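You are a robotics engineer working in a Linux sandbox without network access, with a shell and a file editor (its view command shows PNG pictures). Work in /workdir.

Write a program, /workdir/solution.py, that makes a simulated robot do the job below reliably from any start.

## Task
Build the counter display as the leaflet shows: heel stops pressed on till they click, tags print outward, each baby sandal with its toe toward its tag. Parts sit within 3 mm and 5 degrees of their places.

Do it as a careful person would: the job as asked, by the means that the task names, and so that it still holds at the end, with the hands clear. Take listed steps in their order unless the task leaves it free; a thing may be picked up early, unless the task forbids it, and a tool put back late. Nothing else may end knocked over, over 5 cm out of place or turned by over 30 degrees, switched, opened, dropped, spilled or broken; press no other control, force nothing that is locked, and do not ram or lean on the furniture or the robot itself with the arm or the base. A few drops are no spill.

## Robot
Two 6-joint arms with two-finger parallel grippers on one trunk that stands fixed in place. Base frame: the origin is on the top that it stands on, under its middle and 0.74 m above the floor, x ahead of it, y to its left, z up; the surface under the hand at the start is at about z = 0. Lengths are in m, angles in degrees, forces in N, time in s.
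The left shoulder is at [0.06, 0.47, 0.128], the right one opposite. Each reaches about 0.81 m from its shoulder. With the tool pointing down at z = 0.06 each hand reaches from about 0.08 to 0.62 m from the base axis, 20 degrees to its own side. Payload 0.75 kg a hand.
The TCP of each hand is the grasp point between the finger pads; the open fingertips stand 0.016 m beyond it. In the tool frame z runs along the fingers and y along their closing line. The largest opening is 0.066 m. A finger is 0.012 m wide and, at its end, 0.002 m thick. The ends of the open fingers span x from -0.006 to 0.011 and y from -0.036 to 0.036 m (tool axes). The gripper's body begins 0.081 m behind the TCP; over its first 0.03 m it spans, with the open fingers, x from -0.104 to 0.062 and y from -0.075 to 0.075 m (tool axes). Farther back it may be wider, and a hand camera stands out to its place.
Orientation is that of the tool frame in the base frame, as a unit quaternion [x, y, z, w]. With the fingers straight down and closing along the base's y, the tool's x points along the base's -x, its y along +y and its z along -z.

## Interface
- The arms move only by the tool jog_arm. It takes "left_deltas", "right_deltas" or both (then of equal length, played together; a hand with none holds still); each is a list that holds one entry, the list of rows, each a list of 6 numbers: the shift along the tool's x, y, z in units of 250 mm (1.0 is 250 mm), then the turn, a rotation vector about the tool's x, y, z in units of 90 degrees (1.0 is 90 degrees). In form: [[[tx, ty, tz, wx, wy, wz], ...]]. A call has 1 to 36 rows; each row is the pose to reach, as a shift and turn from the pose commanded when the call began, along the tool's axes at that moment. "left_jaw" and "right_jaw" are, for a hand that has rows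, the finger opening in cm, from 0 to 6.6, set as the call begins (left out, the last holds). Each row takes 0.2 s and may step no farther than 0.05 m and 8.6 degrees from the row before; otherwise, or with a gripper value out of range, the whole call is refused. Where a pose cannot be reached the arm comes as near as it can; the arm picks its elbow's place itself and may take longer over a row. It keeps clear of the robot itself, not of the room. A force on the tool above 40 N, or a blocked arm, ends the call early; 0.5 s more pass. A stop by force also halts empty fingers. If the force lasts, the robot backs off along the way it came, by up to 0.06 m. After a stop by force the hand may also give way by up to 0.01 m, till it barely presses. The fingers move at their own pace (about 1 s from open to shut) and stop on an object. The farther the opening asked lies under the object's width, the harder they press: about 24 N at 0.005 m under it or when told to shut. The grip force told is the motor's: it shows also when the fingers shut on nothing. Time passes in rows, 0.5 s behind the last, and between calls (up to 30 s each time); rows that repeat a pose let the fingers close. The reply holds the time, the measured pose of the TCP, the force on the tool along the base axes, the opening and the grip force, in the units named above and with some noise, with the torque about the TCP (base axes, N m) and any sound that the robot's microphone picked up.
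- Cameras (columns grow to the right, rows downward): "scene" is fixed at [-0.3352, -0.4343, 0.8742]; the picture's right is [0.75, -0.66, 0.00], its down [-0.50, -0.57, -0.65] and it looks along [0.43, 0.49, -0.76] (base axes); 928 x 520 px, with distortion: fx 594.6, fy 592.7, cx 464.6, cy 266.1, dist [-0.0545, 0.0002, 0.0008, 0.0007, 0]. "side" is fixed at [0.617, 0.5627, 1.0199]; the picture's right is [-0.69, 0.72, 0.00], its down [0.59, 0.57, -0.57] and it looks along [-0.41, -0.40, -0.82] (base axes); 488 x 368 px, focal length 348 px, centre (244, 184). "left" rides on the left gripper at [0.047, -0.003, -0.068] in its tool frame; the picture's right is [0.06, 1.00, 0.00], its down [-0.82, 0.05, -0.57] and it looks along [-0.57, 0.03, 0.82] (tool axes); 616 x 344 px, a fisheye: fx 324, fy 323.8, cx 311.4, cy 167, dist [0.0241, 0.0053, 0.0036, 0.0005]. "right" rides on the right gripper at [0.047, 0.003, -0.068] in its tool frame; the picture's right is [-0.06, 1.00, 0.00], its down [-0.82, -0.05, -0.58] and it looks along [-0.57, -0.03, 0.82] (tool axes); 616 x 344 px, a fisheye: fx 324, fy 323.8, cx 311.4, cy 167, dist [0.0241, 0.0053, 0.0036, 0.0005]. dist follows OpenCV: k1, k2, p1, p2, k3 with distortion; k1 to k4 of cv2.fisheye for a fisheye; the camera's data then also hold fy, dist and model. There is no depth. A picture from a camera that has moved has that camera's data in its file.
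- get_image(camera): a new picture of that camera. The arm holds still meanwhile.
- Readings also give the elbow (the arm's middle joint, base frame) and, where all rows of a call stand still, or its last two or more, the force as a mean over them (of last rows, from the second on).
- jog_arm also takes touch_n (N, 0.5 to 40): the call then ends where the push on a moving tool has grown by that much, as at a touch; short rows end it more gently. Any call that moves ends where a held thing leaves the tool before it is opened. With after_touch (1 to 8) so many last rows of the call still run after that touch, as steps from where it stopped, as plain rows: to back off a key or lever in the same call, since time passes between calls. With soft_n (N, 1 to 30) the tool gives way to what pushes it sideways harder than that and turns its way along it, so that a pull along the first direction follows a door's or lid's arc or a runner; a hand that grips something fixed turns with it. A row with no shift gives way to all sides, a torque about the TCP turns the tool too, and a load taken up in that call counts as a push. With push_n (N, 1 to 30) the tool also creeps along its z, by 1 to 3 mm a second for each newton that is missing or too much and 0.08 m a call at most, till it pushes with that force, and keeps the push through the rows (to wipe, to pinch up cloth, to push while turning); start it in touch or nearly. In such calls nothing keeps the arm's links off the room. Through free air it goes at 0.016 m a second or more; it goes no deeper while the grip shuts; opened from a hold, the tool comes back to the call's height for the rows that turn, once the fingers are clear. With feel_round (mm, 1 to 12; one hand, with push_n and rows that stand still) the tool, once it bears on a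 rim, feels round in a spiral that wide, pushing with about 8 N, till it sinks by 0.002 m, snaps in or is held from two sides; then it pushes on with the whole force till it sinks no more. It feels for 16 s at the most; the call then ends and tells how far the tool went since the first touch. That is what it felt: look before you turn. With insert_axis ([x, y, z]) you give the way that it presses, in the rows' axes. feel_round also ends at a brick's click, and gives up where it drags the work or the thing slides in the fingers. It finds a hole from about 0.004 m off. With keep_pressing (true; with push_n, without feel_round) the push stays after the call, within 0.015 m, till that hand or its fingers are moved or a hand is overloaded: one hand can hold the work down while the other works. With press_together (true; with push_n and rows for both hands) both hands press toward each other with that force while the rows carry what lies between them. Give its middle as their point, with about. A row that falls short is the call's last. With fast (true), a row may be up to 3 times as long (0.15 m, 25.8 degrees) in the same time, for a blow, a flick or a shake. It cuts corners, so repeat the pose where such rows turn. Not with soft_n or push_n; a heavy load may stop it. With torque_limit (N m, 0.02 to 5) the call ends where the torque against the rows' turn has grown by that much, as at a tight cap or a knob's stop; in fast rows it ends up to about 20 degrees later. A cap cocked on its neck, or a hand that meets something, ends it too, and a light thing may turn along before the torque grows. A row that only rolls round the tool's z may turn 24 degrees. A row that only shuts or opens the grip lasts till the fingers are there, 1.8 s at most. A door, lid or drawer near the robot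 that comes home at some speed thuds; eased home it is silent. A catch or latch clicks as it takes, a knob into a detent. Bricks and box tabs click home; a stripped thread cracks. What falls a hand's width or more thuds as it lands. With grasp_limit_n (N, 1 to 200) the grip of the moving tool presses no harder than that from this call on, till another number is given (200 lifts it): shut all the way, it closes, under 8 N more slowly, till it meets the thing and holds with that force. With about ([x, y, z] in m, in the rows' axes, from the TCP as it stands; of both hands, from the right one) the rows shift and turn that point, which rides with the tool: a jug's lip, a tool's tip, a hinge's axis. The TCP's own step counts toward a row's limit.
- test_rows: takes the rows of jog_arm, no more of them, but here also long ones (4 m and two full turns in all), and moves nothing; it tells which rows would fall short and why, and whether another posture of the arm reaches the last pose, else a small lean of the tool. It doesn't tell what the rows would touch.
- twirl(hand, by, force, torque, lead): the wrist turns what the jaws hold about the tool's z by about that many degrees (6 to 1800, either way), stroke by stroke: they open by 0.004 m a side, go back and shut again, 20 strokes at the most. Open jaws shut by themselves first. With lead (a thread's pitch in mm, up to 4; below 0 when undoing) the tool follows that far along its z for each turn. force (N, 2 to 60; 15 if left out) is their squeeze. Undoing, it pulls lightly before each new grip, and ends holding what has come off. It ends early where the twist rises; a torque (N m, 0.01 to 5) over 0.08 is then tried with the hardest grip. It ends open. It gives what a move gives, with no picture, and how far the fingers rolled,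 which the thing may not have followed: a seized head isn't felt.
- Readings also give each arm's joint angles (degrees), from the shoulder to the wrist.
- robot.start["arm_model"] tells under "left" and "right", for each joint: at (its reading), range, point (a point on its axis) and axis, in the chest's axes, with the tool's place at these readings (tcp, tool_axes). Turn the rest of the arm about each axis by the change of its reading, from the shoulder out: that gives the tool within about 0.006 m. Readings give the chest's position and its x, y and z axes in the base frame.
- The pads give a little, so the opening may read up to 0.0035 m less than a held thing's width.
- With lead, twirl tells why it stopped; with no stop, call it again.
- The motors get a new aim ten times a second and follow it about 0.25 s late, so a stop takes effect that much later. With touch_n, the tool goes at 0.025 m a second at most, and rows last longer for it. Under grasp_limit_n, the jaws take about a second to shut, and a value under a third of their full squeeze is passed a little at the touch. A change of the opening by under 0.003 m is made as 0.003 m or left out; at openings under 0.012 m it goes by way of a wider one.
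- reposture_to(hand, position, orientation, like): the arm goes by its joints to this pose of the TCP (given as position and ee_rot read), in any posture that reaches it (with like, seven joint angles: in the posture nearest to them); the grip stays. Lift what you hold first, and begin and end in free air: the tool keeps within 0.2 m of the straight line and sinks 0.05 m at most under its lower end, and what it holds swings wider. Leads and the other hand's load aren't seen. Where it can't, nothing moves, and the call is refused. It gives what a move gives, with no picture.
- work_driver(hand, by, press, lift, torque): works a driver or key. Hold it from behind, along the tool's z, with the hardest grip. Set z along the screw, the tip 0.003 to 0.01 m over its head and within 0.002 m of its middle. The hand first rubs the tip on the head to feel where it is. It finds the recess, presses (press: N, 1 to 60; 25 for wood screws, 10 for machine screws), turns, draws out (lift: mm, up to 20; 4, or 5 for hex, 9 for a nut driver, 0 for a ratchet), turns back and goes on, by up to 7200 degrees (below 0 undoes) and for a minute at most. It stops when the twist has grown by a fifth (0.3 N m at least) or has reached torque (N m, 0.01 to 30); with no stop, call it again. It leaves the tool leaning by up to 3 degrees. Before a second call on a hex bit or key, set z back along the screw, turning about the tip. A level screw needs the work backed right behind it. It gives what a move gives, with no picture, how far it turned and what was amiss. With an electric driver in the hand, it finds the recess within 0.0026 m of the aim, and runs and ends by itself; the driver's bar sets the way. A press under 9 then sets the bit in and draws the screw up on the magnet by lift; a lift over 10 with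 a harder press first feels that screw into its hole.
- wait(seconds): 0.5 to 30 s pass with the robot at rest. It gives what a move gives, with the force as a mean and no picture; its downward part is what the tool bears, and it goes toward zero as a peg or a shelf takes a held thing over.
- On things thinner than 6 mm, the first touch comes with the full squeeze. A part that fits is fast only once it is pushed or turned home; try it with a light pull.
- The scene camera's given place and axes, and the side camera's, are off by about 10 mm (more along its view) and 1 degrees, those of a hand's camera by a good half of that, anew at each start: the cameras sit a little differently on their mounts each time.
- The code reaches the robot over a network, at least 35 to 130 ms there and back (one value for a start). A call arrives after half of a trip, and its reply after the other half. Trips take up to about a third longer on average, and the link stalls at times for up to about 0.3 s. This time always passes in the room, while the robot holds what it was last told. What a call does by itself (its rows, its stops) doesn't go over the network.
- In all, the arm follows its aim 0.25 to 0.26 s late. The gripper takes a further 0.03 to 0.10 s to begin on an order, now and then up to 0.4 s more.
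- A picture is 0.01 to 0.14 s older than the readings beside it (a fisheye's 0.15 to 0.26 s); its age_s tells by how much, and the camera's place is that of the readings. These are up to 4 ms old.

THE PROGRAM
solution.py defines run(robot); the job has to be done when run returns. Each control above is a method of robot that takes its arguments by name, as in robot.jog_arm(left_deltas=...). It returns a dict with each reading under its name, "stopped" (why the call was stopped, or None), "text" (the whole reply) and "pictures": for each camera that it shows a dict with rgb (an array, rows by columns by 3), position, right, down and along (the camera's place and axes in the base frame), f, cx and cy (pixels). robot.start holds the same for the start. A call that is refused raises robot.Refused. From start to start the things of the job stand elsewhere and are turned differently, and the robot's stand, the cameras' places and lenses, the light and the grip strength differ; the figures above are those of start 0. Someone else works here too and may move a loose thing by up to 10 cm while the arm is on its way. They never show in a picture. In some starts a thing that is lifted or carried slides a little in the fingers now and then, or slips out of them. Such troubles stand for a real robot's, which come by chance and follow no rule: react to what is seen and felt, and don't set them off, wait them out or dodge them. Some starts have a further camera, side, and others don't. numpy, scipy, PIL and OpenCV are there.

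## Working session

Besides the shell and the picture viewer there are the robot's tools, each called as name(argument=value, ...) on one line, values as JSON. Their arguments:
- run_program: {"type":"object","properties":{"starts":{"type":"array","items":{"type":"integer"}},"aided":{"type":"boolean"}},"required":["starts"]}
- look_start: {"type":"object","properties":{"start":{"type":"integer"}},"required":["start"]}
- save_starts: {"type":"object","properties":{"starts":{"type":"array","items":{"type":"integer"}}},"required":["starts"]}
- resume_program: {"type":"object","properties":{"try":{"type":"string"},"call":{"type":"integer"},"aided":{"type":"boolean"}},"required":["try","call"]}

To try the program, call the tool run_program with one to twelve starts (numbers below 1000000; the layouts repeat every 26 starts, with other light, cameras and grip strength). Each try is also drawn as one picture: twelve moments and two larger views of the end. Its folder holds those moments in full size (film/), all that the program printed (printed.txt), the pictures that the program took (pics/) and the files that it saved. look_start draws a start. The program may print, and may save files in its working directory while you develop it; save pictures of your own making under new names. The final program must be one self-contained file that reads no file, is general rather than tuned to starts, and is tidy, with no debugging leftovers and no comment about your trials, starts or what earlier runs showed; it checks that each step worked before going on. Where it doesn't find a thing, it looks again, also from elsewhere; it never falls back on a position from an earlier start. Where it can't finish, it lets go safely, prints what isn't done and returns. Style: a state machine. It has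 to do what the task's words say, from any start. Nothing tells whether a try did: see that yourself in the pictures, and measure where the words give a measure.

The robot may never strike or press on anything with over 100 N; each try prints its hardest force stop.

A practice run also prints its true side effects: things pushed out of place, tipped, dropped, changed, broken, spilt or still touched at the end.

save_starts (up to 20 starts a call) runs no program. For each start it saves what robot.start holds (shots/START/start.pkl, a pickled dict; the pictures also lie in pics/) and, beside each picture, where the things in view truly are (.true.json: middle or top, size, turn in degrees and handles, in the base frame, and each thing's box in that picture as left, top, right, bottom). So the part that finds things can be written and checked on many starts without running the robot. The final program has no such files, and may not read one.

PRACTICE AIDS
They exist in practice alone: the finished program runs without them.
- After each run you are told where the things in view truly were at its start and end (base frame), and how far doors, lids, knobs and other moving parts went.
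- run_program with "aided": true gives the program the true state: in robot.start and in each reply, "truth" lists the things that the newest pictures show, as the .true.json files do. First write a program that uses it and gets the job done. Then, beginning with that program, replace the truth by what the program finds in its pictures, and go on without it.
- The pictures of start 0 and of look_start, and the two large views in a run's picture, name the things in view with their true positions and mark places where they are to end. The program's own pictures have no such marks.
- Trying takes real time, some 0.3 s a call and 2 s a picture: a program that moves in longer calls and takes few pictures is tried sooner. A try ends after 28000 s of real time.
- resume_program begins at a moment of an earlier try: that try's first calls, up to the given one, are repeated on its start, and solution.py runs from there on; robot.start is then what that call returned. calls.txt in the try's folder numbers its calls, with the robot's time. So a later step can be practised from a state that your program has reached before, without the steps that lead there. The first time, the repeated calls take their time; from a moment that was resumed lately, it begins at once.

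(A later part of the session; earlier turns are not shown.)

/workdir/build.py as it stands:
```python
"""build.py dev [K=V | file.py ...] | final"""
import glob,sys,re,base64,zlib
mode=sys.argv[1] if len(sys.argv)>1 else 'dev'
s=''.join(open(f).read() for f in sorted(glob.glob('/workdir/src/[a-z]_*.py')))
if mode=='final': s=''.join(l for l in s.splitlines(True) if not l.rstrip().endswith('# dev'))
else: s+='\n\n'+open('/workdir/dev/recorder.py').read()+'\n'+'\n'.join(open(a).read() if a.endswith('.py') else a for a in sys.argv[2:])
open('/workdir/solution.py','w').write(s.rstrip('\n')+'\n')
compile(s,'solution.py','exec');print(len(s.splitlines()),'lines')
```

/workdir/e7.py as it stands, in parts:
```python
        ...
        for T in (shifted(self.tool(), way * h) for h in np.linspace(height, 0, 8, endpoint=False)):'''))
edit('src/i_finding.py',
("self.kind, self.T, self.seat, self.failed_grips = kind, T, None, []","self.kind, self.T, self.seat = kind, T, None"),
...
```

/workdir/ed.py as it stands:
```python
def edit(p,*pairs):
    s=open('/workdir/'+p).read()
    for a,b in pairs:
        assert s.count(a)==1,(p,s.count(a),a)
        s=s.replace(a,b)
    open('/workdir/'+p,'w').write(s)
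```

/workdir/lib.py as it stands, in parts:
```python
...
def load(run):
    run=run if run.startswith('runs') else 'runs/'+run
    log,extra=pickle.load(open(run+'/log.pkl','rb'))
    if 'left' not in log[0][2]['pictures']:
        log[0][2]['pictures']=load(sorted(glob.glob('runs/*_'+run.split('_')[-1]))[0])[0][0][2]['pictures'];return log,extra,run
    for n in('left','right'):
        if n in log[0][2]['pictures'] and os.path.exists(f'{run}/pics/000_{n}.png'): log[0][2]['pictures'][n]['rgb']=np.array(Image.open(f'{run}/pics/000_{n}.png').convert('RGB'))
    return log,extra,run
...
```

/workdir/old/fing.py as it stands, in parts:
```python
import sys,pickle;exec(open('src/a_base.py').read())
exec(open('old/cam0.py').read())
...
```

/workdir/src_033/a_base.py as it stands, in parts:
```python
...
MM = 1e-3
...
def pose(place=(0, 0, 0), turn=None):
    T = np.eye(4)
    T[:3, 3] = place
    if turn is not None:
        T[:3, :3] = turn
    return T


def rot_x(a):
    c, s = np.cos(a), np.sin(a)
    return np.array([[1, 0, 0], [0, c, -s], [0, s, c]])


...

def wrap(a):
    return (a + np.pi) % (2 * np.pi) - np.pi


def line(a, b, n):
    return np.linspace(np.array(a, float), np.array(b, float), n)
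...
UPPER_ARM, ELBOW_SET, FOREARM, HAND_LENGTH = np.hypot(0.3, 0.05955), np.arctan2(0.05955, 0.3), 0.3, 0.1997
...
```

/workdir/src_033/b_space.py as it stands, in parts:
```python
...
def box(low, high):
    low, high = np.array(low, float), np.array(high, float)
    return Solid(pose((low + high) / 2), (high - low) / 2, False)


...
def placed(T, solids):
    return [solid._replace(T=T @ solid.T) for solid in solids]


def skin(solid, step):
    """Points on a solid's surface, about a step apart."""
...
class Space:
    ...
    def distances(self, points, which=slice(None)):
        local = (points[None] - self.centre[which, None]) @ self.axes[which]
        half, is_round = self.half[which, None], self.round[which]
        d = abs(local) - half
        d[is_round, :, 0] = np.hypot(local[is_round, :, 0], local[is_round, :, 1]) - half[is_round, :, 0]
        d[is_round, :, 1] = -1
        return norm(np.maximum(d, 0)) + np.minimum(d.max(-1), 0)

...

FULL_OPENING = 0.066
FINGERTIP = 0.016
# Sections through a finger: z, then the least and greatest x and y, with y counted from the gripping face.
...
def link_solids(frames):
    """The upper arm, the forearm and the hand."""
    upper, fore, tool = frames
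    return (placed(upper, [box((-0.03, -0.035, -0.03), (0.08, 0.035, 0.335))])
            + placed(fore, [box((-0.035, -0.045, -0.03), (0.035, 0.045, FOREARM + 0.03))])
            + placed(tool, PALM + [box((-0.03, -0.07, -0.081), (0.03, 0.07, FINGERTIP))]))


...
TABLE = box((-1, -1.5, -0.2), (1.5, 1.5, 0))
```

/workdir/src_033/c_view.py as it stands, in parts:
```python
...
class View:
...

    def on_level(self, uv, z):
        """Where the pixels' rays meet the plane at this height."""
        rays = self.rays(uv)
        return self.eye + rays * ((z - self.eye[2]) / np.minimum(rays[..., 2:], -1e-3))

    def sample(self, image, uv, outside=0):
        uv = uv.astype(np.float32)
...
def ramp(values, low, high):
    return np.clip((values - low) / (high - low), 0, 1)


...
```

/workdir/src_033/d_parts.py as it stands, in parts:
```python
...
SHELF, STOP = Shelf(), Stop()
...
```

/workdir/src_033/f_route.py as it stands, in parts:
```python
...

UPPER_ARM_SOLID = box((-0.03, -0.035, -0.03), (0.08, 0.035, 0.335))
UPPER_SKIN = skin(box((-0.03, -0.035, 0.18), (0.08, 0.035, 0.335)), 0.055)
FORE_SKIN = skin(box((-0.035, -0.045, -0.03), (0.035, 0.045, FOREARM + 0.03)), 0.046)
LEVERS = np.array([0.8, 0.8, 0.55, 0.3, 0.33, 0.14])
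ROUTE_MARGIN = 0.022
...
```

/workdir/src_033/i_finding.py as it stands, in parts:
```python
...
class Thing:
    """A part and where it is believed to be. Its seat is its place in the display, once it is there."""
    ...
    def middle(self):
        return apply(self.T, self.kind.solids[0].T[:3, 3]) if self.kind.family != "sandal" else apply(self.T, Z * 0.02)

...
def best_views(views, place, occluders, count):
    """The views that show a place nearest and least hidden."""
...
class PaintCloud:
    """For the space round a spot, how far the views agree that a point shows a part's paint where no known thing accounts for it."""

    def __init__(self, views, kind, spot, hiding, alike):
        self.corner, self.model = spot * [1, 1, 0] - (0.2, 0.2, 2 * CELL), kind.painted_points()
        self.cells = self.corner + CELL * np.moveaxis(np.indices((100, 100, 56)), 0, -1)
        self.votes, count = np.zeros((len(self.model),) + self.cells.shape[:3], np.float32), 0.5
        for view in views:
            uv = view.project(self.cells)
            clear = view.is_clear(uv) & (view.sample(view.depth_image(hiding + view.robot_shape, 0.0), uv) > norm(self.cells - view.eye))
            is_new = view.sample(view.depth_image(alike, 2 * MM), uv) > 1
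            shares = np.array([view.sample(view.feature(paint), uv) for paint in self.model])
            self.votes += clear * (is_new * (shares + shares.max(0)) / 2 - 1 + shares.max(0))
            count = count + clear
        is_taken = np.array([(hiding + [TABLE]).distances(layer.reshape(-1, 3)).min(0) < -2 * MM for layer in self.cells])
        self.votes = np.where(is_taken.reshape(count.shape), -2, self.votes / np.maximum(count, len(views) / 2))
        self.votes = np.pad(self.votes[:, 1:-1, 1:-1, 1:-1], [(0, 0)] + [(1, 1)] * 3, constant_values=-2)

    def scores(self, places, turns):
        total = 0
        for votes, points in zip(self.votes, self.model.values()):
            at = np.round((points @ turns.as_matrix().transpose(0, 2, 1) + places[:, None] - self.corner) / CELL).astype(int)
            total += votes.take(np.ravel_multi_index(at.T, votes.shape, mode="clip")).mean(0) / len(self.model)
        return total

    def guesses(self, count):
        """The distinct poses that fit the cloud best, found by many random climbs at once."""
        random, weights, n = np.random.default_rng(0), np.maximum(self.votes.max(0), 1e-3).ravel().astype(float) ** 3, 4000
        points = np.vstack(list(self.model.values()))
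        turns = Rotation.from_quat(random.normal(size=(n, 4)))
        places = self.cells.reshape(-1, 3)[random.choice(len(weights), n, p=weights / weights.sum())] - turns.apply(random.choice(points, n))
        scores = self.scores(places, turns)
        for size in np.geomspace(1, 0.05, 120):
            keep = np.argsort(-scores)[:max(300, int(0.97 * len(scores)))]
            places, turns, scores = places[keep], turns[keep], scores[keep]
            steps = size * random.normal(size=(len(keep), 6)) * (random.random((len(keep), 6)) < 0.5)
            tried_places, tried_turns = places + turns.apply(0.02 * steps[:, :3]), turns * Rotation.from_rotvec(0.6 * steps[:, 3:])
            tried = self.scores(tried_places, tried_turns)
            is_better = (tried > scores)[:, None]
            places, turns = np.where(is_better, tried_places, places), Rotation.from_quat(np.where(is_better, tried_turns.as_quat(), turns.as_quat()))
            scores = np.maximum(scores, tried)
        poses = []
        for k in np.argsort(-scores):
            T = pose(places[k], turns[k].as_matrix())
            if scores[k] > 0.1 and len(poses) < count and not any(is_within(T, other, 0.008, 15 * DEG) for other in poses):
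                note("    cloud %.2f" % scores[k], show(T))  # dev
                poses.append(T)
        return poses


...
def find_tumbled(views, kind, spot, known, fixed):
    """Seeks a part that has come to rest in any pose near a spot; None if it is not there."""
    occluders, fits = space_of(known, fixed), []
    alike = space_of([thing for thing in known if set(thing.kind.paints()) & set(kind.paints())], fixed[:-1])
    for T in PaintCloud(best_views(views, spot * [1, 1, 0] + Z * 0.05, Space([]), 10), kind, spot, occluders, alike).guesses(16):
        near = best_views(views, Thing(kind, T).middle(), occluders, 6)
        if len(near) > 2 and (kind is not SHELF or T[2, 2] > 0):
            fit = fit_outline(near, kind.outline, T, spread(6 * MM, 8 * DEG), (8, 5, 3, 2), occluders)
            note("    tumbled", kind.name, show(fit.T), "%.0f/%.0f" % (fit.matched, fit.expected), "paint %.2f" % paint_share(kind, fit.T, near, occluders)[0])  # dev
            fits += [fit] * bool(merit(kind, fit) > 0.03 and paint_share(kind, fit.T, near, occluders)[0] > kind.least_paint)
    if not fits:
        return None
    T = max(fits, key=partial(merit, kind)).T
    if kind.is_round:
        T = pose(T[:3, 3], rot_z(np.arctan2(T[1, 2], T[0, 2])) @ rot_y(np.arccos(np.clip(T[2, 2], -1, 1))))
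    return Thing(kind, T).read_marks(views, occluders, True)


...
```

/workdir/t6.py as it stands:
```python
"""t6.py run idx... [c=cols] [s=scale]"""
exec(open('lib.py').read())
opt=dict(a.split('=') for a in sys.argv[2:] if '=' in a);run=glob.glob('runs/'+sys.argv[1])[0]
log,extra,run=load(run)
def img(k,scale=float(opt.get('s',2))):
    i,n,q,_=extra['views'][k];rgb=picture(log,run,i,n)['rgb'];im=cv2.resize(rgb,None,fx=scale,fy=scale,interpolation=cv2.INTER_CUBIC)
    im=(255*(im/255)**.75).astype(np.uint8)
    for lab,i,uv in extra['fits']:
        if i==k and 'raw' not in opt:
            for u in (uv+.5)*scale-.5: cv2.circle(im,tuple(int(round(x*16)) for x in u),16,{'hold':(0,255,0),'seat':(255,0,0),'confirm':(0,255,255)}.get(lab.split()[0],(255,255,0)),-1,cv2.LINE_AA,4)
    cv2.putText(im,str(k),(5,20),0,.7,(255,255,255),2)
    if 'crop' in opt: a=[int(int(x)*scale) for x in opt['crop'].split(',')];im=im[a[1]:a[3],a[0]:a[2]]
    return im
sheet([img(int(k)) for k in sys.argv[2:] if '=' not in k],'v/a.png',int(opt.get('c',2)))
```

```bash
cd /workdir && cat src/g_calibration.py src/h_room.py; sed -n 266,284p src/z_job.py
```

```text
# ---------------------------------------------------------------- calibration on the plate and the fingers

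CELL = 0.004
GRID = np.stack(np.meshgrid(np.arange(-0.08, 0.76, CELL), np.arange(-0.8, 0.8, CELL), [0.0], indexing="ij"), -1)[:, :, 0]
PLATE_FREEDOM = np.array([1.0, 1.0, 0.3 * MM, 0.03 * DEG, 0.03 * DEG, 3.0])
Sighting = namedtuple("Sighting", "arm q seen information of_plate")


def from_above(view, image, z, depth=None):
    """The image as it would lie on a level plane at this height, and where that plane is in view."""
    uv = view.project(GRID + Z * z)
    clear = view.is_clear(uv)
    if depth is not None:
        clear &= view.sample(depth, uv) > norm(GRID + Z * z - view.eye)
    return view.sample(image, uv), clear


def stencil(half_x, half_y, yaw, size):
    cells = np.stack(np.meshgrid(*[np.arange(-size, size + 1) * CELL] * 2, indexing="ij"), -1) @ rot_z(yaw)[:2, :2]
    return np.clip((np.array([half_x, half_y]) - abs(cells)) / CELL + 0.5, 0, 1).prod(-1).astype(np.float32)


def plate_guesses(view):
    """Poses at which a light, plain patch of the plate's size lies in the picture, the likeliest first."""
    light, clear = from_above(view, cv2.GaussianBlur(view.feature("light"), (0, 0), 1.5), PLATE_TOP)
    clear = clear.astype(np.float32)
    bright = clear * np.clip(1 + (light - np.percentile(light[clear > 0], 93)), 0, 1).astype(np.float32)
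    guesses = []
    for yaw in np.arange(-90, 90, 10) * DEG:
        inner = stencil(0.11, 0.125, yaw, 55)
        ring = stencil(0.14, 0.155, yaw, 55) - stencil(0.12, 0.135, yaw, 55)
        score = sum(sign * cv2.filter2D(bright, -1, kernel) / (cv2.filter2D(clear, -1, kernel) + 0.3 * kernel.sum())
                    for sign, kernel in ((1, inner), (-1, ring)))
        at = np.unravel_index(np.argmax(score), score.shape)
        guesses += [(score[at], pose(GRID[at], rot_z(yaw + turn))) for turn in (0, np.pi)]
    return [T for _, T in sorted(guesses, key=lambda guess: -guess[0])]


class Calibration:
    """Estimates both arms' faults and the plate's pose from all sightings together."""

    def __init__(self, arms):
        self.arms, self.sightings, self.plate = arms, [], None
        count = len(FAULT_SIZE)
        self.columns = {arm: slice(6 + k * count, 6 + (k + 1) * count) for k, arm in enumerate(arms)}
        self.prior = np.diag(np.r_[PLATE_FREEDOM, FAULT_SIZE, FAULT_SIZE] ** -2.0)
        self.information = self.prior

    @staticmethod
    def weakened(information, shift, turn):
        """The information left when the pose itself is only good to these deviations."""
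        return np.linalg.inv(np.linalg.inv(information + spread(1.0, 1.0)) + np.linalg.inv(spread(shift, turn)))

    def see_fingers(self, view):
        fits = [fit_outline([view], lambda eye: finger_outline(view.opening), view.tool @ pose(shift),
                            spread(8 * MM, DEG), (32, 16, 8, 4, 2), masked=False)
                for shift in itertools.product(*[(0, -8 * MM, 8 * MM)] * 3)]
        fit = max(fits, key=lambda fit: fit.matched)
        if support(fit) > 0.8:
            self.add(view, fit, 0.5 * MM, 0.4 * DEG, False)
        return support(fit) > 0.8

    def see_plate(self, view, occluders):
        """Adds a sighting of the plate if it shows well in the view."""
        known = any(s.of_plate and s.arm is view.arm for s in self.sightings)
        guesses = [self.plate] if known else plate_guesses(view)[:8]
        fits = [fit_outline([view], plate_outline, T, spread(0.02, 3 * DEG), reaches, occluders)
                for T in guesses for reaches in ((20, 12, 6, 3, 2, 2), (10, 6, 3, 2, 2), (4, 2, 2))]
        fit = max(fits, key=lambda fit: fit.matched)
        if fit.matched < 60 or support(fit) < 0.75:
            return False
        if self.plate is None:
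            self.plate = pose(fit.T[:3, 3] * [1, 1, 0], rot_z(heading(fit.T)))
        self.add(view, fit, 0.3 * MM, 0.07 * DEG, True)
        return True

    def add(self, view, fit, shift, turn, of_plate):
        axes = np.kron(np.eye(2), fit.T[:3, :3])
        information = axes.T @ self.weakened(fit.information, shift, turn) @ axes
        self.sightings.append(Sighting(view.arm, view.q, inverse(view.T) @ fit.T, information, of_plate))
        self.solve()
        view.refresh()

    def terms(self, sighting):
        """A sighting's miss and its slopes by all unknowns, along the seen thing's own axes."""
        arm = sighting.arm

        def seen():
            return (arm.camera(sighting.q) if sighting.of_plate else arm.mount) @ sighting.seen
        slopes = np.zeros((6, len(self.prior)))
        slopes[:, :6] = -np.eye(6) * sighting.of_plate
        slopes[:, self.columns[arm]] = arm.slopes(seen)
        axes = np.kron(np.eye(2), seen()[:3, :3].T)
        return axes @ difference(seen(), self.plate if sighting.of_plate else np.eye(4)), axes @ slopes

    def solve(self):
        for _ in range(3):
            level = np.zeros(6) if self.plate is None else difference(self.plate, pose(self.plate[:3, 3] * [1, 1, 0], rot_z(heading(self.plate))))
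            information, pull = self.prior.copy(), self.prior @ np.concatenate([level] + [arm.fault for arm in self.arms])
            for sighting in self.sightings:
                miss, slopes = self.terms(sighting)
                weight = sighting.information
                if sighting is not self.sightings[-1]:
                    weight = weight / (1 + miss @ weight @ miss / 50)
                information += slopes.T @ weight @ slopes
                pull += slopes.T @ weight @ miss
            step = -np.linalg.solve(information, pull)
            if self.plate is not None:
                self.plate = nudged(self.plate, step[:6])
            for arm in self.arms:
                arm.calibrate(arm.fault + step[self.columns[arm]])
            self.information = information
            if abs(step).max() < 1e-3:
                break

    def forecast(self, view):
        """What a sighting of the plate in a view yet to be taken would add to the information."""
        edges = plate_outline(apply(inverse(self.plate), view.eye))
        points, along = np.vstack([e.points for e in edges]), np.vstack([e.along for e in edges])
        uv = view.project(apply(self.plate, points))
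        normal = unit(view.project(apply(self.plate, points + 1e-4 * along)) - uv) @ [[0, 1], [-1, 0]]
        clear = view.is_clear(uv + 10 * normal) & view.is_clear(uv - 10 * normal)
        if clear.mean() < 0.6:
            return None
        slope = Match(view, points[clear], uv[clear], normal[clear], None, None, None).misses(self.plate)[1]
        slopes = self.terms(Sighting(view.arm, view.q, inverse(view.T) @ self.plate, None, True))[1]
        slopes = np.kron(np.eye(2), self.plate[:3, :3]) @ slopes
        return slopes.T @ self.weakened(slope.T @ slope / 0.64, 0.3 * MM, 0.07 * DEG) @ slopes

    def best_viewpoints(self, arm, router, count):
        """Joint angles from which further sightings of the plate tell the most about an arm."""
        random, options = np.random.default_rng(1), []
        for _ in range(6000):
            R = rot_z(random.uniform(-np.pi, np.pi)) @ rot(np.r_[random.uniform(-0.6, 0.6, 2), 0]) @ DOWN
            T = pose(self.plate[:3, 3] + np.r_[random.uniform(-0.3, 0.3, 2), random.uniform(0.17, 0.34)], R)
            camera = apply(inverse(T @ arm.nominal_mount), self.plate[:3, 3])
            q = arm.joints(T) if camera[2] > 0.8 * norm(camera) and camera[1] < 0 else None
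            if q is not None and len(options) < 70 and router.gap(q) > 0.03:
                gain = self.forecast(arm.preview(q))
                options += [(q, gain)] * (gain is not None)
        chosen, information = [], self.information
        for _ in range(min(count, len(options))):
            q, gain = options.pop(int(np.argmax([np.linalg.slogdet(information + gain)[1] for _, gain in options])))
            chosen, information = chosen + [q], information + gain
        return chosen


def in_order(start, stops):
    """The joint angles ordered into a short tour."""
    tour, stops = [start], list(stops)
    while stops:
        tour.append(stops.pop(int(np.argmin([(abs(q - tour[-1]) * [2, 2, 2, 1, 1, 1]).max() for q in stops]))))
    return tour[1:]


# ---------------------------------------------------------------- the room

LEAFLET_HALF_WIDTH, LEAFLET_HALF_DEPTH = 0.21, 0.097
PARTS_ZONE = box((-1, -1, 0), (1, 1, 0.125))
LEAFLET_ZONE = box((0.5, -1, 0), (1, 1, 0.3))


def leaflet_solids():
    """The leaning card and the room that its prop takes, in a frame on the table under their middle."""
    half = LEAFLET_HALF_WIDTH
    return placed(pose(-X * 0.101, rot_y(28.5 * DEG)), [box((0, -half, 0), (0.05, half, 0.297))]) + [
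        box((x, -half, 0), (LEAFLET_HALF_DEPTH, half, top)) for x, top in ((-0.06, 0.07), (-0.01, 0.16), (0.04, 0.26))]


class Room:
    """Where the table was seen bare. Walls are taken to stand wherever the table seen so far ends."""

    def __init__(self, arms):
        self.bare, self.seen, self.covered = np.zeros((3,) + GRID.shape[:2])
        hands = np.vstack([apply(arm.tool(), PALM_SKIN) for arm in arms])[:, 1]
        self.back, self.left, self.right = 0.6, max(0.57, hands.max() + 0.025), min(-0.57, hands.min() - 0.025)
        self.leaflet = None

    def walls(self):
        return [box((self.back, -2, 0), (2, 2, 2)), box((-2, self.left, 0), (2, 2, 2)), box((-2, -2, 0), (2, self.right, 2))]

    def leaflet_solids(self):
        return [] if self.leaflet is None else placed(self.leaflet, leaflet_solids())

    def solids(self):
        return self.walls() + (self.leaflet_solids() or [LEAFLET_ZONE])

    @staticmethod
    def is_steep(view, points):
        distance = norm(points - view.eye)
        return (distance < 0.55) & (view.eye[2] > 0.62 * distance)

    def add(self, view):
        table, clear = from_above(view, view.feature("table"), 0.0, view.depth_image(Space(view.robot_shape), 0.01))
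        clear &= view.eye[2] > 0.3 * norm(GRID - view.eye)
        self.seen += clear
        self.bare += clear * table
        inner = cv2.erode(clear.astype(np.uint8), np.ones((11, 11), np.uint8)) > 0
        self.covered += inner & self.is_steep(view, GRID)
        bare = cv2.morphologyEx((self.bare > 0.7).astype(np.uint8), cv2.MORPH_OPEN, np.ones((7, 7), np.uint8))
        _, labels, stats, _ = cv2.connectedComponentsWithStats(bare)
        cells = GRID[(bare > 0) & (stats[labels, cv2.CC_STAT_AREA] > 500) & (GRID[..., 0] > 0.05)]
        if len(cells) > 500:
            x, y = np.sort(cells[:, 0]), np.sort(cells[:, 1])
            self.back, self.left, self.right = max(0.6, x[-20]), max(0.57, y[-20]), min(-0.57, y[20])

    def redraw(self, views):
        """Starts afresh from these views, by the arms' present calibration."""
        self.bare[:] = self.seen[:] = self.covered[:] = 0
        for view in views:
            view.refresh()
            self.add(view)

    def find_leaflet(self, plate):
        """Fits the leaflet's footprint to the gap in the bare table beyond the plate."""
        bare = np.minimum(self.bare, 1).astype(np.float32)
        taken = ((self.seen > 0) - bare).astype(np.float32)
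        ahead = GRID[..., 0] > plate[0, 3] + 0.15
        best = []
        for yaw in np.arange(-20, 21, 2) * DEG:
            inner = stencil(LEAFLET_HALF_DEPTH, LEAFLET_HALF_WIDTH, yaw, 66)
            ring = stencil(LEAFLET_HALF_DEPTH + 0.016, LEAFLET_HALF_WIDTH + 0.016, yaw, 66) - inner
            rim = inner - stencil(LEAFLET_HALF_DEPTH - 0.016, LEAFLET_HALF_WIDTH - 0.016, yaw, 66)
            score = (cv2.filter2D(bare, -1, ring - 2 * inner) + 0.3 * cv2.filter2D(taken, -1, rim)) / ring.sum() * ahead
            at = np.unravel_index(np.argmax(score), score.shape)
            best.append((score[at], pose(GRID[at], rot_z(yaw))))
        score, T = max(best, key=lambda entry: entry[0])
        self.leaflet = T if score > 0.4 else None
        return score  # dev

    def wanted(self, plate):
        """Spots on the table where a part could lie, and what a further view of each is worth."""
        spots, covered = GRID[::6, ::6].reshape(-1, 3), self.covered[::6, ::6].ravel()
        keep = ((spots[:, 0] > -0.03) & (spots[:, 0] < self.back + 0.02) & (spots[:, 1] < self.left + 0.02)
                & (spots[:, 1] > self.right - 0.02))
        taken = TRUNK + placed(plate, PLATE_SOLIDS[:1]) + self.leaflet_solids()
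        keep &= Space(taken).distances(spots + Z * 0.01).min(0) > 0.015
        return spots[keep], np.array([1.0, 0.35, 0.05, 0.0])[np.minimum(covered[keep], 3).astype(int)]


def lookouts(arm):
    """Joint angles from which an arm could look down from high above the table."""
    views = []
    for bearing in np.arange(-45, 121, 15) * DEG:
        for radius, z, tilt in ((0.2, 0.28, 15), (0.2, 0.22, 40), (0.3, 0.28, 15), (0.4, 0.28, 15), (0.36, 0.3, 0), (0.45, 0.32, -15)):
            for roll in (0, -60, 60) if bearing < 20 * DEG else (0,):
                q = arm.joints(perch(arm, bearing, radius, z, tilt * DEG) @ pose(turn=rot_z(roll * DEG)))
                if q is not None:
                    views.append(q)
    return views


def shown(arm, q, spots, space):
    """Which spots a picture from these joint angles would show well."""
    view = arm.preview(q)
    uv = view.project(spots[:, None] + 0.02 * np.array([X, -X, Y, -Y, 2 * Z]))
    return view.is_clear(uv).all(1) & Room.is_steep(view, spots) & ~space.hides(view.eye, spots + Z * 0.01)


        if len(self.views) <= 7 * (self.searches - 1):
            self.review()
        return self.choose

    def review(self):
        """Brings the plate and the parts up to date by the newest views; tells whether all parts are known."""
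        self.follow_plate()
        if self.room.leaflet is None:
            self.room.find_leaflet(self.plate)
        fixed = TRUNK + self.room.leaflet_solids() + placed(self.plate, PLATE_SOLIDS[:1])
        for thing in self.others(None):
            if not is_still_there(thing, self.views, space_of(self.others(thing), fixed)):
                note("gone", thing.kind.name, show(thing.T))  # dev
                self.unseat(thing)
                self.things.remove(thing)
        for seat, above in zip(self.steps[1], self.steps[-1]):
            if seat.thing is not None and above.thing is None:
                for view in best_views(self.views, seat.thing.middle(), space_of(self.others(seat.thing), fixed), 1):
                    self.verify(seat, view)
```

```bash
cd /workdir && grep -l "wrap(\|on_level" *.py | grep -v solution | tr '\n' ' '; cat > e8.py <<'E'
from ed import edit
edit('src/a_base.py',('''def wrap(a):
    return (a + np.pi) % (2 * np.pi) - np.pi


''',''))
edit('src/c_view.py',('''    def on_level(self, uv, z):
        """Where the pixels' rays meet the plane at this height."""
        rays = self.rays(uv)
        return self.eye + rays * ((z - self.eye[2]) / np.minimum(rays[..., 2:], -1e-3))

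''',''))
edit('src/f_route.py',('''UPPER_ARM_SOLID = box((-0.03, -0.035, -0.03), (0.08, 0.035, 0.335))
UPPER_SKIN = skin(box((-0.03, -0.035, 0.18), (0.08, 0.035, 0.335)), 0.055)
FORE_SKIN = skin(box((-0.035, -0.045, -0.03), (0.035, 0.045, FOREARM + 0.03)), 0.046)
''','''UPPER_SKIN = skin(box((-0.03, -0.035, 0.18), (0.08, 0.035, 0.335)), 0.055)
FORE_SKIN = skin(FOREARM_SOLID, 0.046)
'''))
edit('src/b_space.py',('''    return (placed(upper, [box((-0.03, -0.035, -0.03), (0.08, 0.035, 0.335))])
            + placed(fore, [box((-0.035, -0.045, -0.03), (0.035, 0.045, FOREARM + 0.03))])
''','''    return (placed(upper, [UPPER_ARM_SOLID]) + placed(fore, [FOREARM_SOLID])
'''),('''FULL_OPENING = 0.066
''','''UPPER_ARM_SOLID = box((-0.03, -0.035, -0.03), (0.08, 0.035, 0.335))
FOREARM_SOLID = box((-0.035, -0.045, -0.03), (0.035, 0.045, FOREARM + 0.03))
FULL_OPENING = 0.066
'''))
E
python3 e8.py; grep -n "MOVE\|TROUBLE\|found\|gone" runs/030_start125/notes.txt | sed -n 14,50p | cut -c1-170
```

```text
t51.py 119:262 t431 MOVE tall post (335.1 303.6 -0.5 | 0.0 -0.2 -9.5) -> tall post in the right column left tilt 15 15 open 40 cost 0.0 0.3
127:273 t448 MOVE tall post (333.1 304.1 74.4 | 0.1 0.7 -24.3) -> tall post in the right column left tilt 15 15 open 40 cost 0.0 0.3
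138:287 t470 MOVE shelf (311.9 485.8 1.4 | -0.0 0.0 -35.1) -> shelf in the left column left tilt 0 0 open 66 cost 0.1 0.1
146:298 t486 MOVE shelf (309.8 486.3 39.4 | -0.1 0.4 -35.0) -> shelf in the left column left tilt 0 0 open 66 cost 0.1 0.1
159:315 t510 MOVE shelf (269.3 197.6 -0.0 | -0.0 -0.1 -3.9) -> shelf in the middle column left tilt 0 0 open 66 cost 0.1 0.1
167:326 t524 MOVE shelf (268.4 199.6 35.8 | 0.5 0.5 -3.5) -> shelf in the middle column left tilt 0 0 open 66 cost 0.1 0.1
169:327 t529 TROUBLE the left arm was stopped: stopped in row 12 (left hand): the held thing left the tool; the commanded pose is now the measured one
180:333 t538 found []
191:352 t570 found []
192:352 t570 found []
193:352 t570 found []
194:352 t570 found []
212:359 t589 found []
213:359 t589 found []
214:359 t589 found []
215:359 t589 found []
233:384 t637 found []
234:384 t637 found []
235:384 t637 found []
236:384 t637 found []
255:409 t692 found []
256:409 t692 found []
257:409 t692 found []
258:409 t692 found []
259:409 t692 MOVE shelf (278.2 93.2 78.9 | -0.2 -3.6 1.8) -> shelf in the left column left tilt 4 0 open 66 cost 0.1 0.1
261:413 t721 MOVE shelf (273.3 92.7 85.8 | 0.5 -1.0 0.3) -> shelf in the left column left tilt 1 0 open 66 cost 0.1 0.1
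268:421 t730 TROUBLE the fingers missed the shelf
277:449 t777 found [('shelf', '(278.1 177.2 0.7 | 0.0 0.1 0.5)')]
278:449 t777 MOVE shelf (272.9 93.1 89.6 | 0.8 1.4 -0.3) -> shelf in the left column left tilt 9 10 open 66 cost 0.1 0.1
285:457 t793 TROUBLE the fingers missed the shelf
298:511 t887 MOVE shelf (275.7 91.9 90.6 | 0.3 1.0 -0.0) -> shelf in the left column left tilt 11 10 open 66 cost 0.2 0.1
300:514 t894 TROUBLE the shelf is not where it was
318:598 t1032 MOVE shelf (274.8 87.4 64.3 | 1.0 0.2 0.0) -> shelf in the left column left tilt 1 0 open 66 cost 0.1 0.1
326:610 t1049 MOVE shelf (275.5 89.3 98.4 | 0.9 -0.2 0.7) -> shelf in the left column left tilt 0 0 open 66 cost 0.1 0.1
342:629 t1070 MOVE shelf (203.6 307.6 -0.3 | 0.1 -0.0 1.0) -> shelf in the middle column left tilt 0 0 open 66 cost 0.1 0.1
350:640 t1084 MOVE shelf (203.9 311.4 40.3 | 0.8 -0.4 1.4) -> shelf in the middle column left tilt 0 1 open 66 cost 0.1 0.1
371:664 t1114 TROUBLE no shelf can be found and gripped
```

```bash
cd /workdir && python3 - <<'E'
import pickle
log,ex=pickle.load(open('runs/030_start125/log.pkl','rb'))
print([(i,v[0]) for i,v in enumerate(ex['views']) if 326<=v[0]<=720][::3])
E
sed -n 1,60p cp.py
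```

```text
[(67, 326), (70, 340), (73, 349), (76, 359), (79, 369), (82, 378), (85, 388), (88, 397), (91, 406), (94, 416), (97, 434), (100, 443), (103, 452), (106, 470), (109, 479), (112, 490), (115, 499), (118, 508), (121, 520), (124, 530), (127, 539), (130, 550), (133, 559), (136, 568), (139, 578), (142, 588), (145, 598), (148, 613), (151, 640), (154, 671), (157, 680), (160, 692), (163, 701), (166, 712)]
"""exec this; job=restore(run,call) gives the Job of a checkpoint, offline, with the present src"""
exec(open('/workdir/lib.py').read())
exec(compile(open('/workdir/src/z_job.py').read(),'z_job.py','exec'))
_r=open('/workdir/dev/recorder.py').read()
exec(_r[_r.index('def note_move'):_r.index('def checkpoint')]);REC=None
def note_fit(label,view,outline,fit,T0,local=False): print(label,'%.0f/%.0f'%(fit.matched,fit.expected),difference(fit.T,T0)/np.repeat([MM,DEG],3))
def restore(run,call):
    job=Un(open('/workdir/runs/%s/cp/%d.pkl'%(run,call),'rb')).load()
    job.__dict__.setdefault('failed_grips',{t.kind:[] for t in job.seats})
    for t in job.seats: t.__dict__.setdefault('doubts',0)
    for t in job.things:
        if np.ndim(t.evidence)==0: t.evidence=np.array([t.evidence if t.kind.has_front else np.inf,np.inf])
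    return job
def recorded_views(run,job,idx):
    log,extra,path=load(run);out=[]
    for k in idx:
        i,n,q,_=extra['views'][k];arm=[a for a in job.arms if a.name==n][0];j=max(j for j in range(i) if log[j][0]!='get_image');arm.opening=log[j][2][n+'_gripper_width']
        v=View(picture(log,path,i,n),arm,q);v.robot_shape=[Solid(*x) for x in extra['shapes'][k]];v.index=k;out.append(v)
    return out
```

```bash
cd /workdir && timeout 280 python3 t63.py 030_start125 330 shelf 68 76 2>&1 | cut -c1-150 | tail -32; echo ------; timeout 280 python3 t63.py 030_start125 667 shelf 153 162 280 150 2>&1 | cut -c1-150 | tail -32
```

```text
[0.27 0.06 0.  ] ['shelf']
    cloud 0.13 (368.4 95.2 82.5 | 145.18 58.02 -32.34)
    cloud 0.11 (362.0 85.1 77.3 | 41.62 -51.73 134.25)
    cloud 0.11 (277.4 97.8 87.4 | -174.74 -1.29 -2.86)
    cloud 0.11 (369.3 85.3 79.6 | -142.83 -54.53 138.02)
    cloud 0.11 (365.6 96.4 86.3 | -145.59 -55.78 143.60)
    cloud 0.10 (357.5 96.8 81.1 | 38.67 -55.17 141.12)
    cloud 0.10 (266.5 118.8 99.4 | 95.59 7.14 178.76)
    cloud 0.10 (270.8 126.1 101.9 | -88.36 -2.83 178.13)
    cloud 0.10 (277.6 97.1 79.8 | -8.67 -0.50 175.63)
    cloud 0.10 (269.2 119.1 100.1 | -91.60 -2.30 -2.42)
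    tumbled shelf (360.9 84.5 78.7 | 45.53 -53.25 130.42) 33/354 paint 0.44
    tumbled shelf (359.4 102.0 82.1 | 35.43 -55.13 140.47) 54/329 paint 0.50
    tumbled shelf (272.9 127.3 98.6 | -94.83 3.07 -179.24) 105/388 paint 0.85
    tumbled shelf (278.9 97.2 77.8 | -0.04 2.92 178.19) 260/384 paint 1.00
(278.9 97.2 77.8 | 0.04 -2.92 -1.81) 4.5 s 256.284
('left', 0.058, 0.066, np.float64(0.043746237551946544), np.float64(0.20332075667487826), '(280.5 97.1 95.4 | 179.96 2.92 178.19)', '(275.2 2.8 98.9 |
------
[0.28 0.15 0.  ] ['shelf']
    cloud 0.83 (231.4 198.7 76.0 | -9.50 -60.79 100.44)
    cloud 0.83 (232.0 193.7 79.4 | 172.36 -61.95 103.67)
    cloud 0.83 (239.4 190.1 80.1 | -161.63 59.89 -65.31)
    cloud 0.83 (241.5 200.2 75.0 | -15.56 -58.76 114.60)
    cloud 0.82 (242.6 199.1 78.1 | 25.99 57.97 -60.98)
    cloud 0.82 (226.8 200.7 77.4 | 9.07 63.83 -83.34)
    cloud 0.82 (241.6 190.7 83.9 | 154.32 -57.90 117.97)
    cloud 0.82 (248.6 199.0 79.4 | -32.65 -57.10 124.07)
    cloud 0.82 (239.6 199.2 74.8 | 5.56 -59.78 82.92)
    cloud 0.82 (250.7 191.3 83.1 | -149.49 56.40 -56.46)
    cloud 0.82 (232.1 195.2 89.0 | -165.82 60.68 -76.00)
    cloud 0.82 (229.4 205.9 87.8 | -6.69 -62.90 99.45)
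    cloud 0.82 (229.5 200.8 95.4 | -178.78 -61.70 100.63)
    cloud 0.82 (230.0 201.8 84.8 | 0.03 62.35 -83.30)
    cloud 0.82 (232.3 201.2 97.1 | -172.17 61.94 -80.42)
    cloud 0.82 (250.4 202.0 78.0 | 35.75 56.00 -49.84)
    tumbled shelf (236.1 200.9 85.8 | -2.93 -60.38 90.87) 83/380 paint 0.79
    tumbled shelf (238.6 198.7 79.5 | -32.11 -51.96 131.58) 71/380 paint 0.80
    tumbled shelf (241.2 198.1 84.3 | 25.05 58.10 -60.04) 159/382 paint 0.80
    tumbled shelf (220.3 196.2 81.2 | 2.33 61.46 -86.74) 81/321 paint 0.78
    tumbled shelf (246.6 197.5 83.1 | -34.06 -54.74 130.48) 107/425 paint 0.81
    tumbled shelf (246.6 193.4 67.7 | 10.20 -59.44 70.58) 96/355 paint 0.80
    tumbled shelf (222.0 206.4 99.7 | -2.84 -61.27 93.68) 78/336 paint 0.79
    tumbled shelf (232.2 196.5 81.4 | 8.02 61.14 -80.14) 146/370 paint 0.80
    tumbled shelf (242.2 197.5 83.0 | 34.58 54.44 -48.81) 103/420 paint 0.82
None 4.9 s 266.968
```

```bash
cd /workdir && python3 t6.py 030_start125 153 154 155 156 157 158 159 160 161 c=3 s=0.7 raw=1 2>&1 | tail -2
```

```text
(no output)
```

View /workdir/v/a.png

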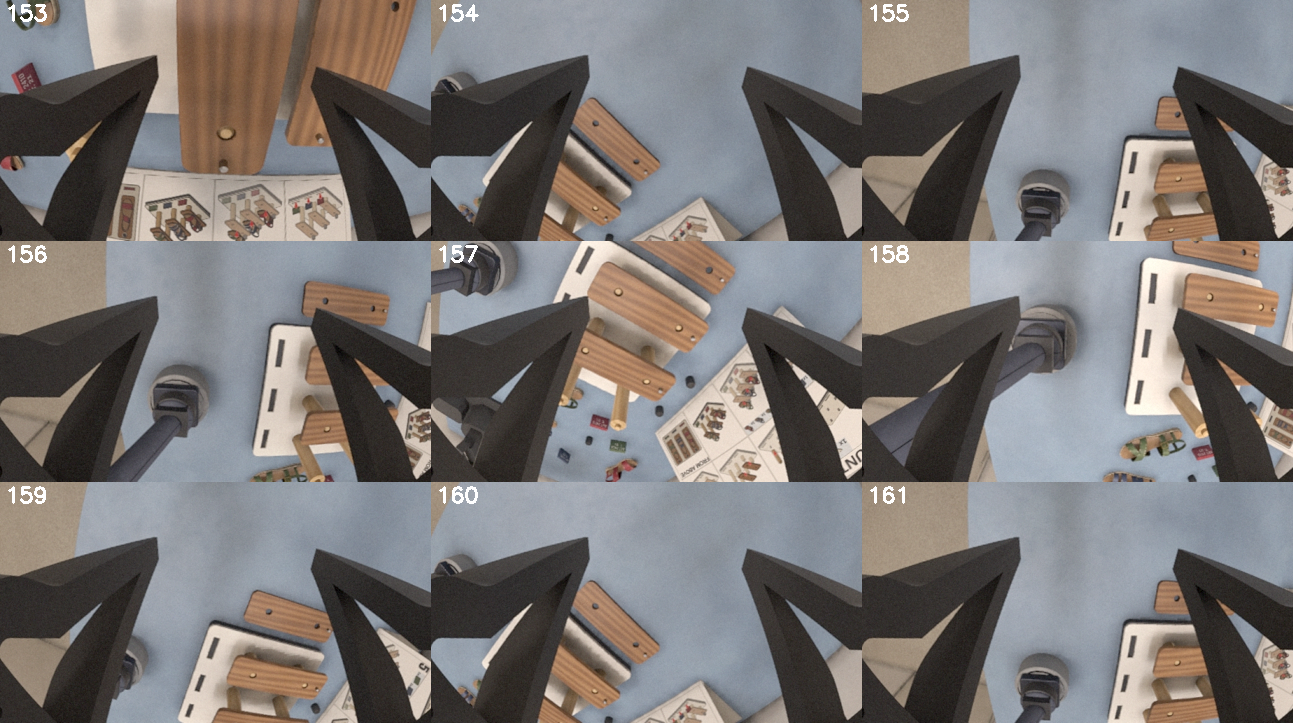

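```bash
cd /workdir && cat > e8.py <<'E'
from ed import edit
edit('src/i_finding.py',('''        is_taken = np.array([(hiding + [TABLE]).distances(layer.reshape(-1, 3)).min(0) < -2 * MM for layer in self.cells])
        self.votes = np.where(is_taken.reshape(count.shape), -2, self.votes / np.maximum(count, len(views) / 2))
''','''        afloat = np.reshape([(hiding + [TABLE]).distances(layer.reshape(-1, 3)).min(0) for layer in self.cells], count.shape)
        self.votes = np.where(afloat < -2 * MM, -2, self.votes / np.maximum(count, len(views) / 2) * (1 - 0.4 * ramp(afloat, 0.01, 0.08)))
'''),('''paint where no known thing accounts for it."""
''','''paint where no known thing accounts for it.

    Points far from any support count less."""
'''),("if scores[k] > 0.1 and","if scores[k] > 0.07 and"))
E
python3 e8.py; timeout 280 python3 t63.py 030_start125 330 shelf 68 76 2>&1 | cut -c1-150 | tail -4; echo ------; timeout 280 python3 t63.py 030_start125 667 shelf 153 162 280 150 2>&1 | cut -c1-150 | sed -n '2,5p;$p'; echo -----;  timeout 280 python3 t63.py 030_start125 424 shelf 95 102 280 100 2>&1 | cut -c1-150 | tail -4; grep -n "t63" ~/.bash_history 2>/dev/null | tail -2
```

```text
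    tumbled shelf (358.8 98.0 82.7 | -24.96 62.56 -26.27) 30/314 paint 0.58
    tumbled shelf (361.8 83.4 78.0 | 34.16 -56.47 137.59) 54/358 paint 0.45
    tumbled shelf (273.9 125.0 86.9 | -84.00 -0.02 175.39) 53/302 paint 0.94
None 4.6 s 256.416
------
    cloud 0.70 (279.6 177.1 14.0 | 165.02 -1.79 179.23)
    cloud 0.70 (279.1 180.3 5.8 | 1.47 3.90 0.25)
    cloud 0.69 (266.3 178.7 8.8 | 14.11 3.45 -1.54)
    cloud 0.69 (267.7 178.5 8.7 | -21.54 0.02 179.46)
('left', 0.006, np.float64(0.02), np.float64(0.03215422821864104), np.float64(30.093868621363555), '(353.8 174.9 24.7 | -179.86 -0.78 90.54)', '(88.0 
-----
    tumbled shelf (273.3 178.1 14.2 | 25.17 0.61 0.80) 164/330 paint 0.98
    tumbled shelf (271.0 178.1 14.2 | -25.78 -2.91 -179.23) 166/330 paint 0.96
(278.0 177.4 1.0 | 1.02 0.20 0.44) 4.6 s 256.832
('left', 0.058, 0.066, np.float64(0.037987299600313475), np.float64(0.20167664661148854), '(275.9 92.8 107.1 | 179.17 -1.37 179.67)', '(274.6 87.8 63.
```

```bash
cd /workdir && cat > e8.py <<'E'
from ed import edit
edit('src/i_finding.py',('''        near = best_views(views, Thing(kind, T).middle(), occluders, 6)
        if len(near) > 2 and (kind is not SHELF or T[2, 2] > 0):
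''','''        if kind is SHELF and T[2, 2] < 0:
            T = T @ pose(Z * SHELF.thickness, rot_x(np.pi))
        near = best_views(views, Thing(kind, T).middle(), occluders, 6)
        if len(near) > 2:
'''))
E
python3 e8.py; timeout 280 python3 t63.py 030_start125 330 shelf 68 76 2>&1 | cut -c1-150 | tail -3; echo ------; timeout 280 python3 t63.py 030_start125 667 shelf 153 162 280 150 2>&1 | cut -c1-150 | tail -2; echo -----; python3 - <<'E'
import pickle
log,ex=pickle.load(open('runs/032_start235/log.pkl','rb'))
print([(i,v[0]) for i,v in enumerate(ex['views']) if 745<=v[0]<=800][::2])
E
```

```text
    tumbled shelf (273.9 125.0 86.9 | -84.00 -0.02 175.39) 53/302 paint 0.94
(278.9 97.2 77.8 | 0.05 -2.91 -1.82) 5.1 s 256.656
('left', 0.058, 0.066, np.float64(0.043721227388348737), np.float64(0.20327421376167834), '(280.5 97.1 95.4 | 179.95 2.91 178.18)', '(275.2 2.8 98.9 |
------
(278.7 177.0 -0.1 | 0.78 0.14 0.54) 5.4 s 267.132
('left', 0.006, np.float64(0.02), np.float64(0.03215422821864104), np.float64(30.093868621363555), '(353.8 174.9 24.7 | -179.86 -0.78 90.54)', '(88.0 
-----
[(133, 748), (135, 755), (137, 761), (139, 767), (141, 774), (143, 781), (145, 787), (147, 793), (149, 799)]
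```

```bash
cd /workdir && timeout 280 python3 t63.py 032_start235 745 red_sandal 133 140 2>&1 | cut -c1-150 | tail -2; python3 build.py final && python3 unused.py; rm -rf src_034; cp -r src src_034; cp solution.py final_034.py; df -h /workdir | tail -1
```

```text
(68.3 169.1 19.6 | 89.92 5.87 -56.76) 5.5 s 276.816
('left', np.float64(0.028845000000000003), np.float64(0.042845), np.float64(0.05656209190452977), np.float64(19.593598498021166), '(41.9 183.0 34.4 | 
2571 lines
once: ['__add__']
marks {'view', 'occluders', 'T'}
lay {'seat'}
undefined: set()
longest [149, 150, 150, 151, 161]
/dev/vda        252G  9.3G   72G  12% /
```

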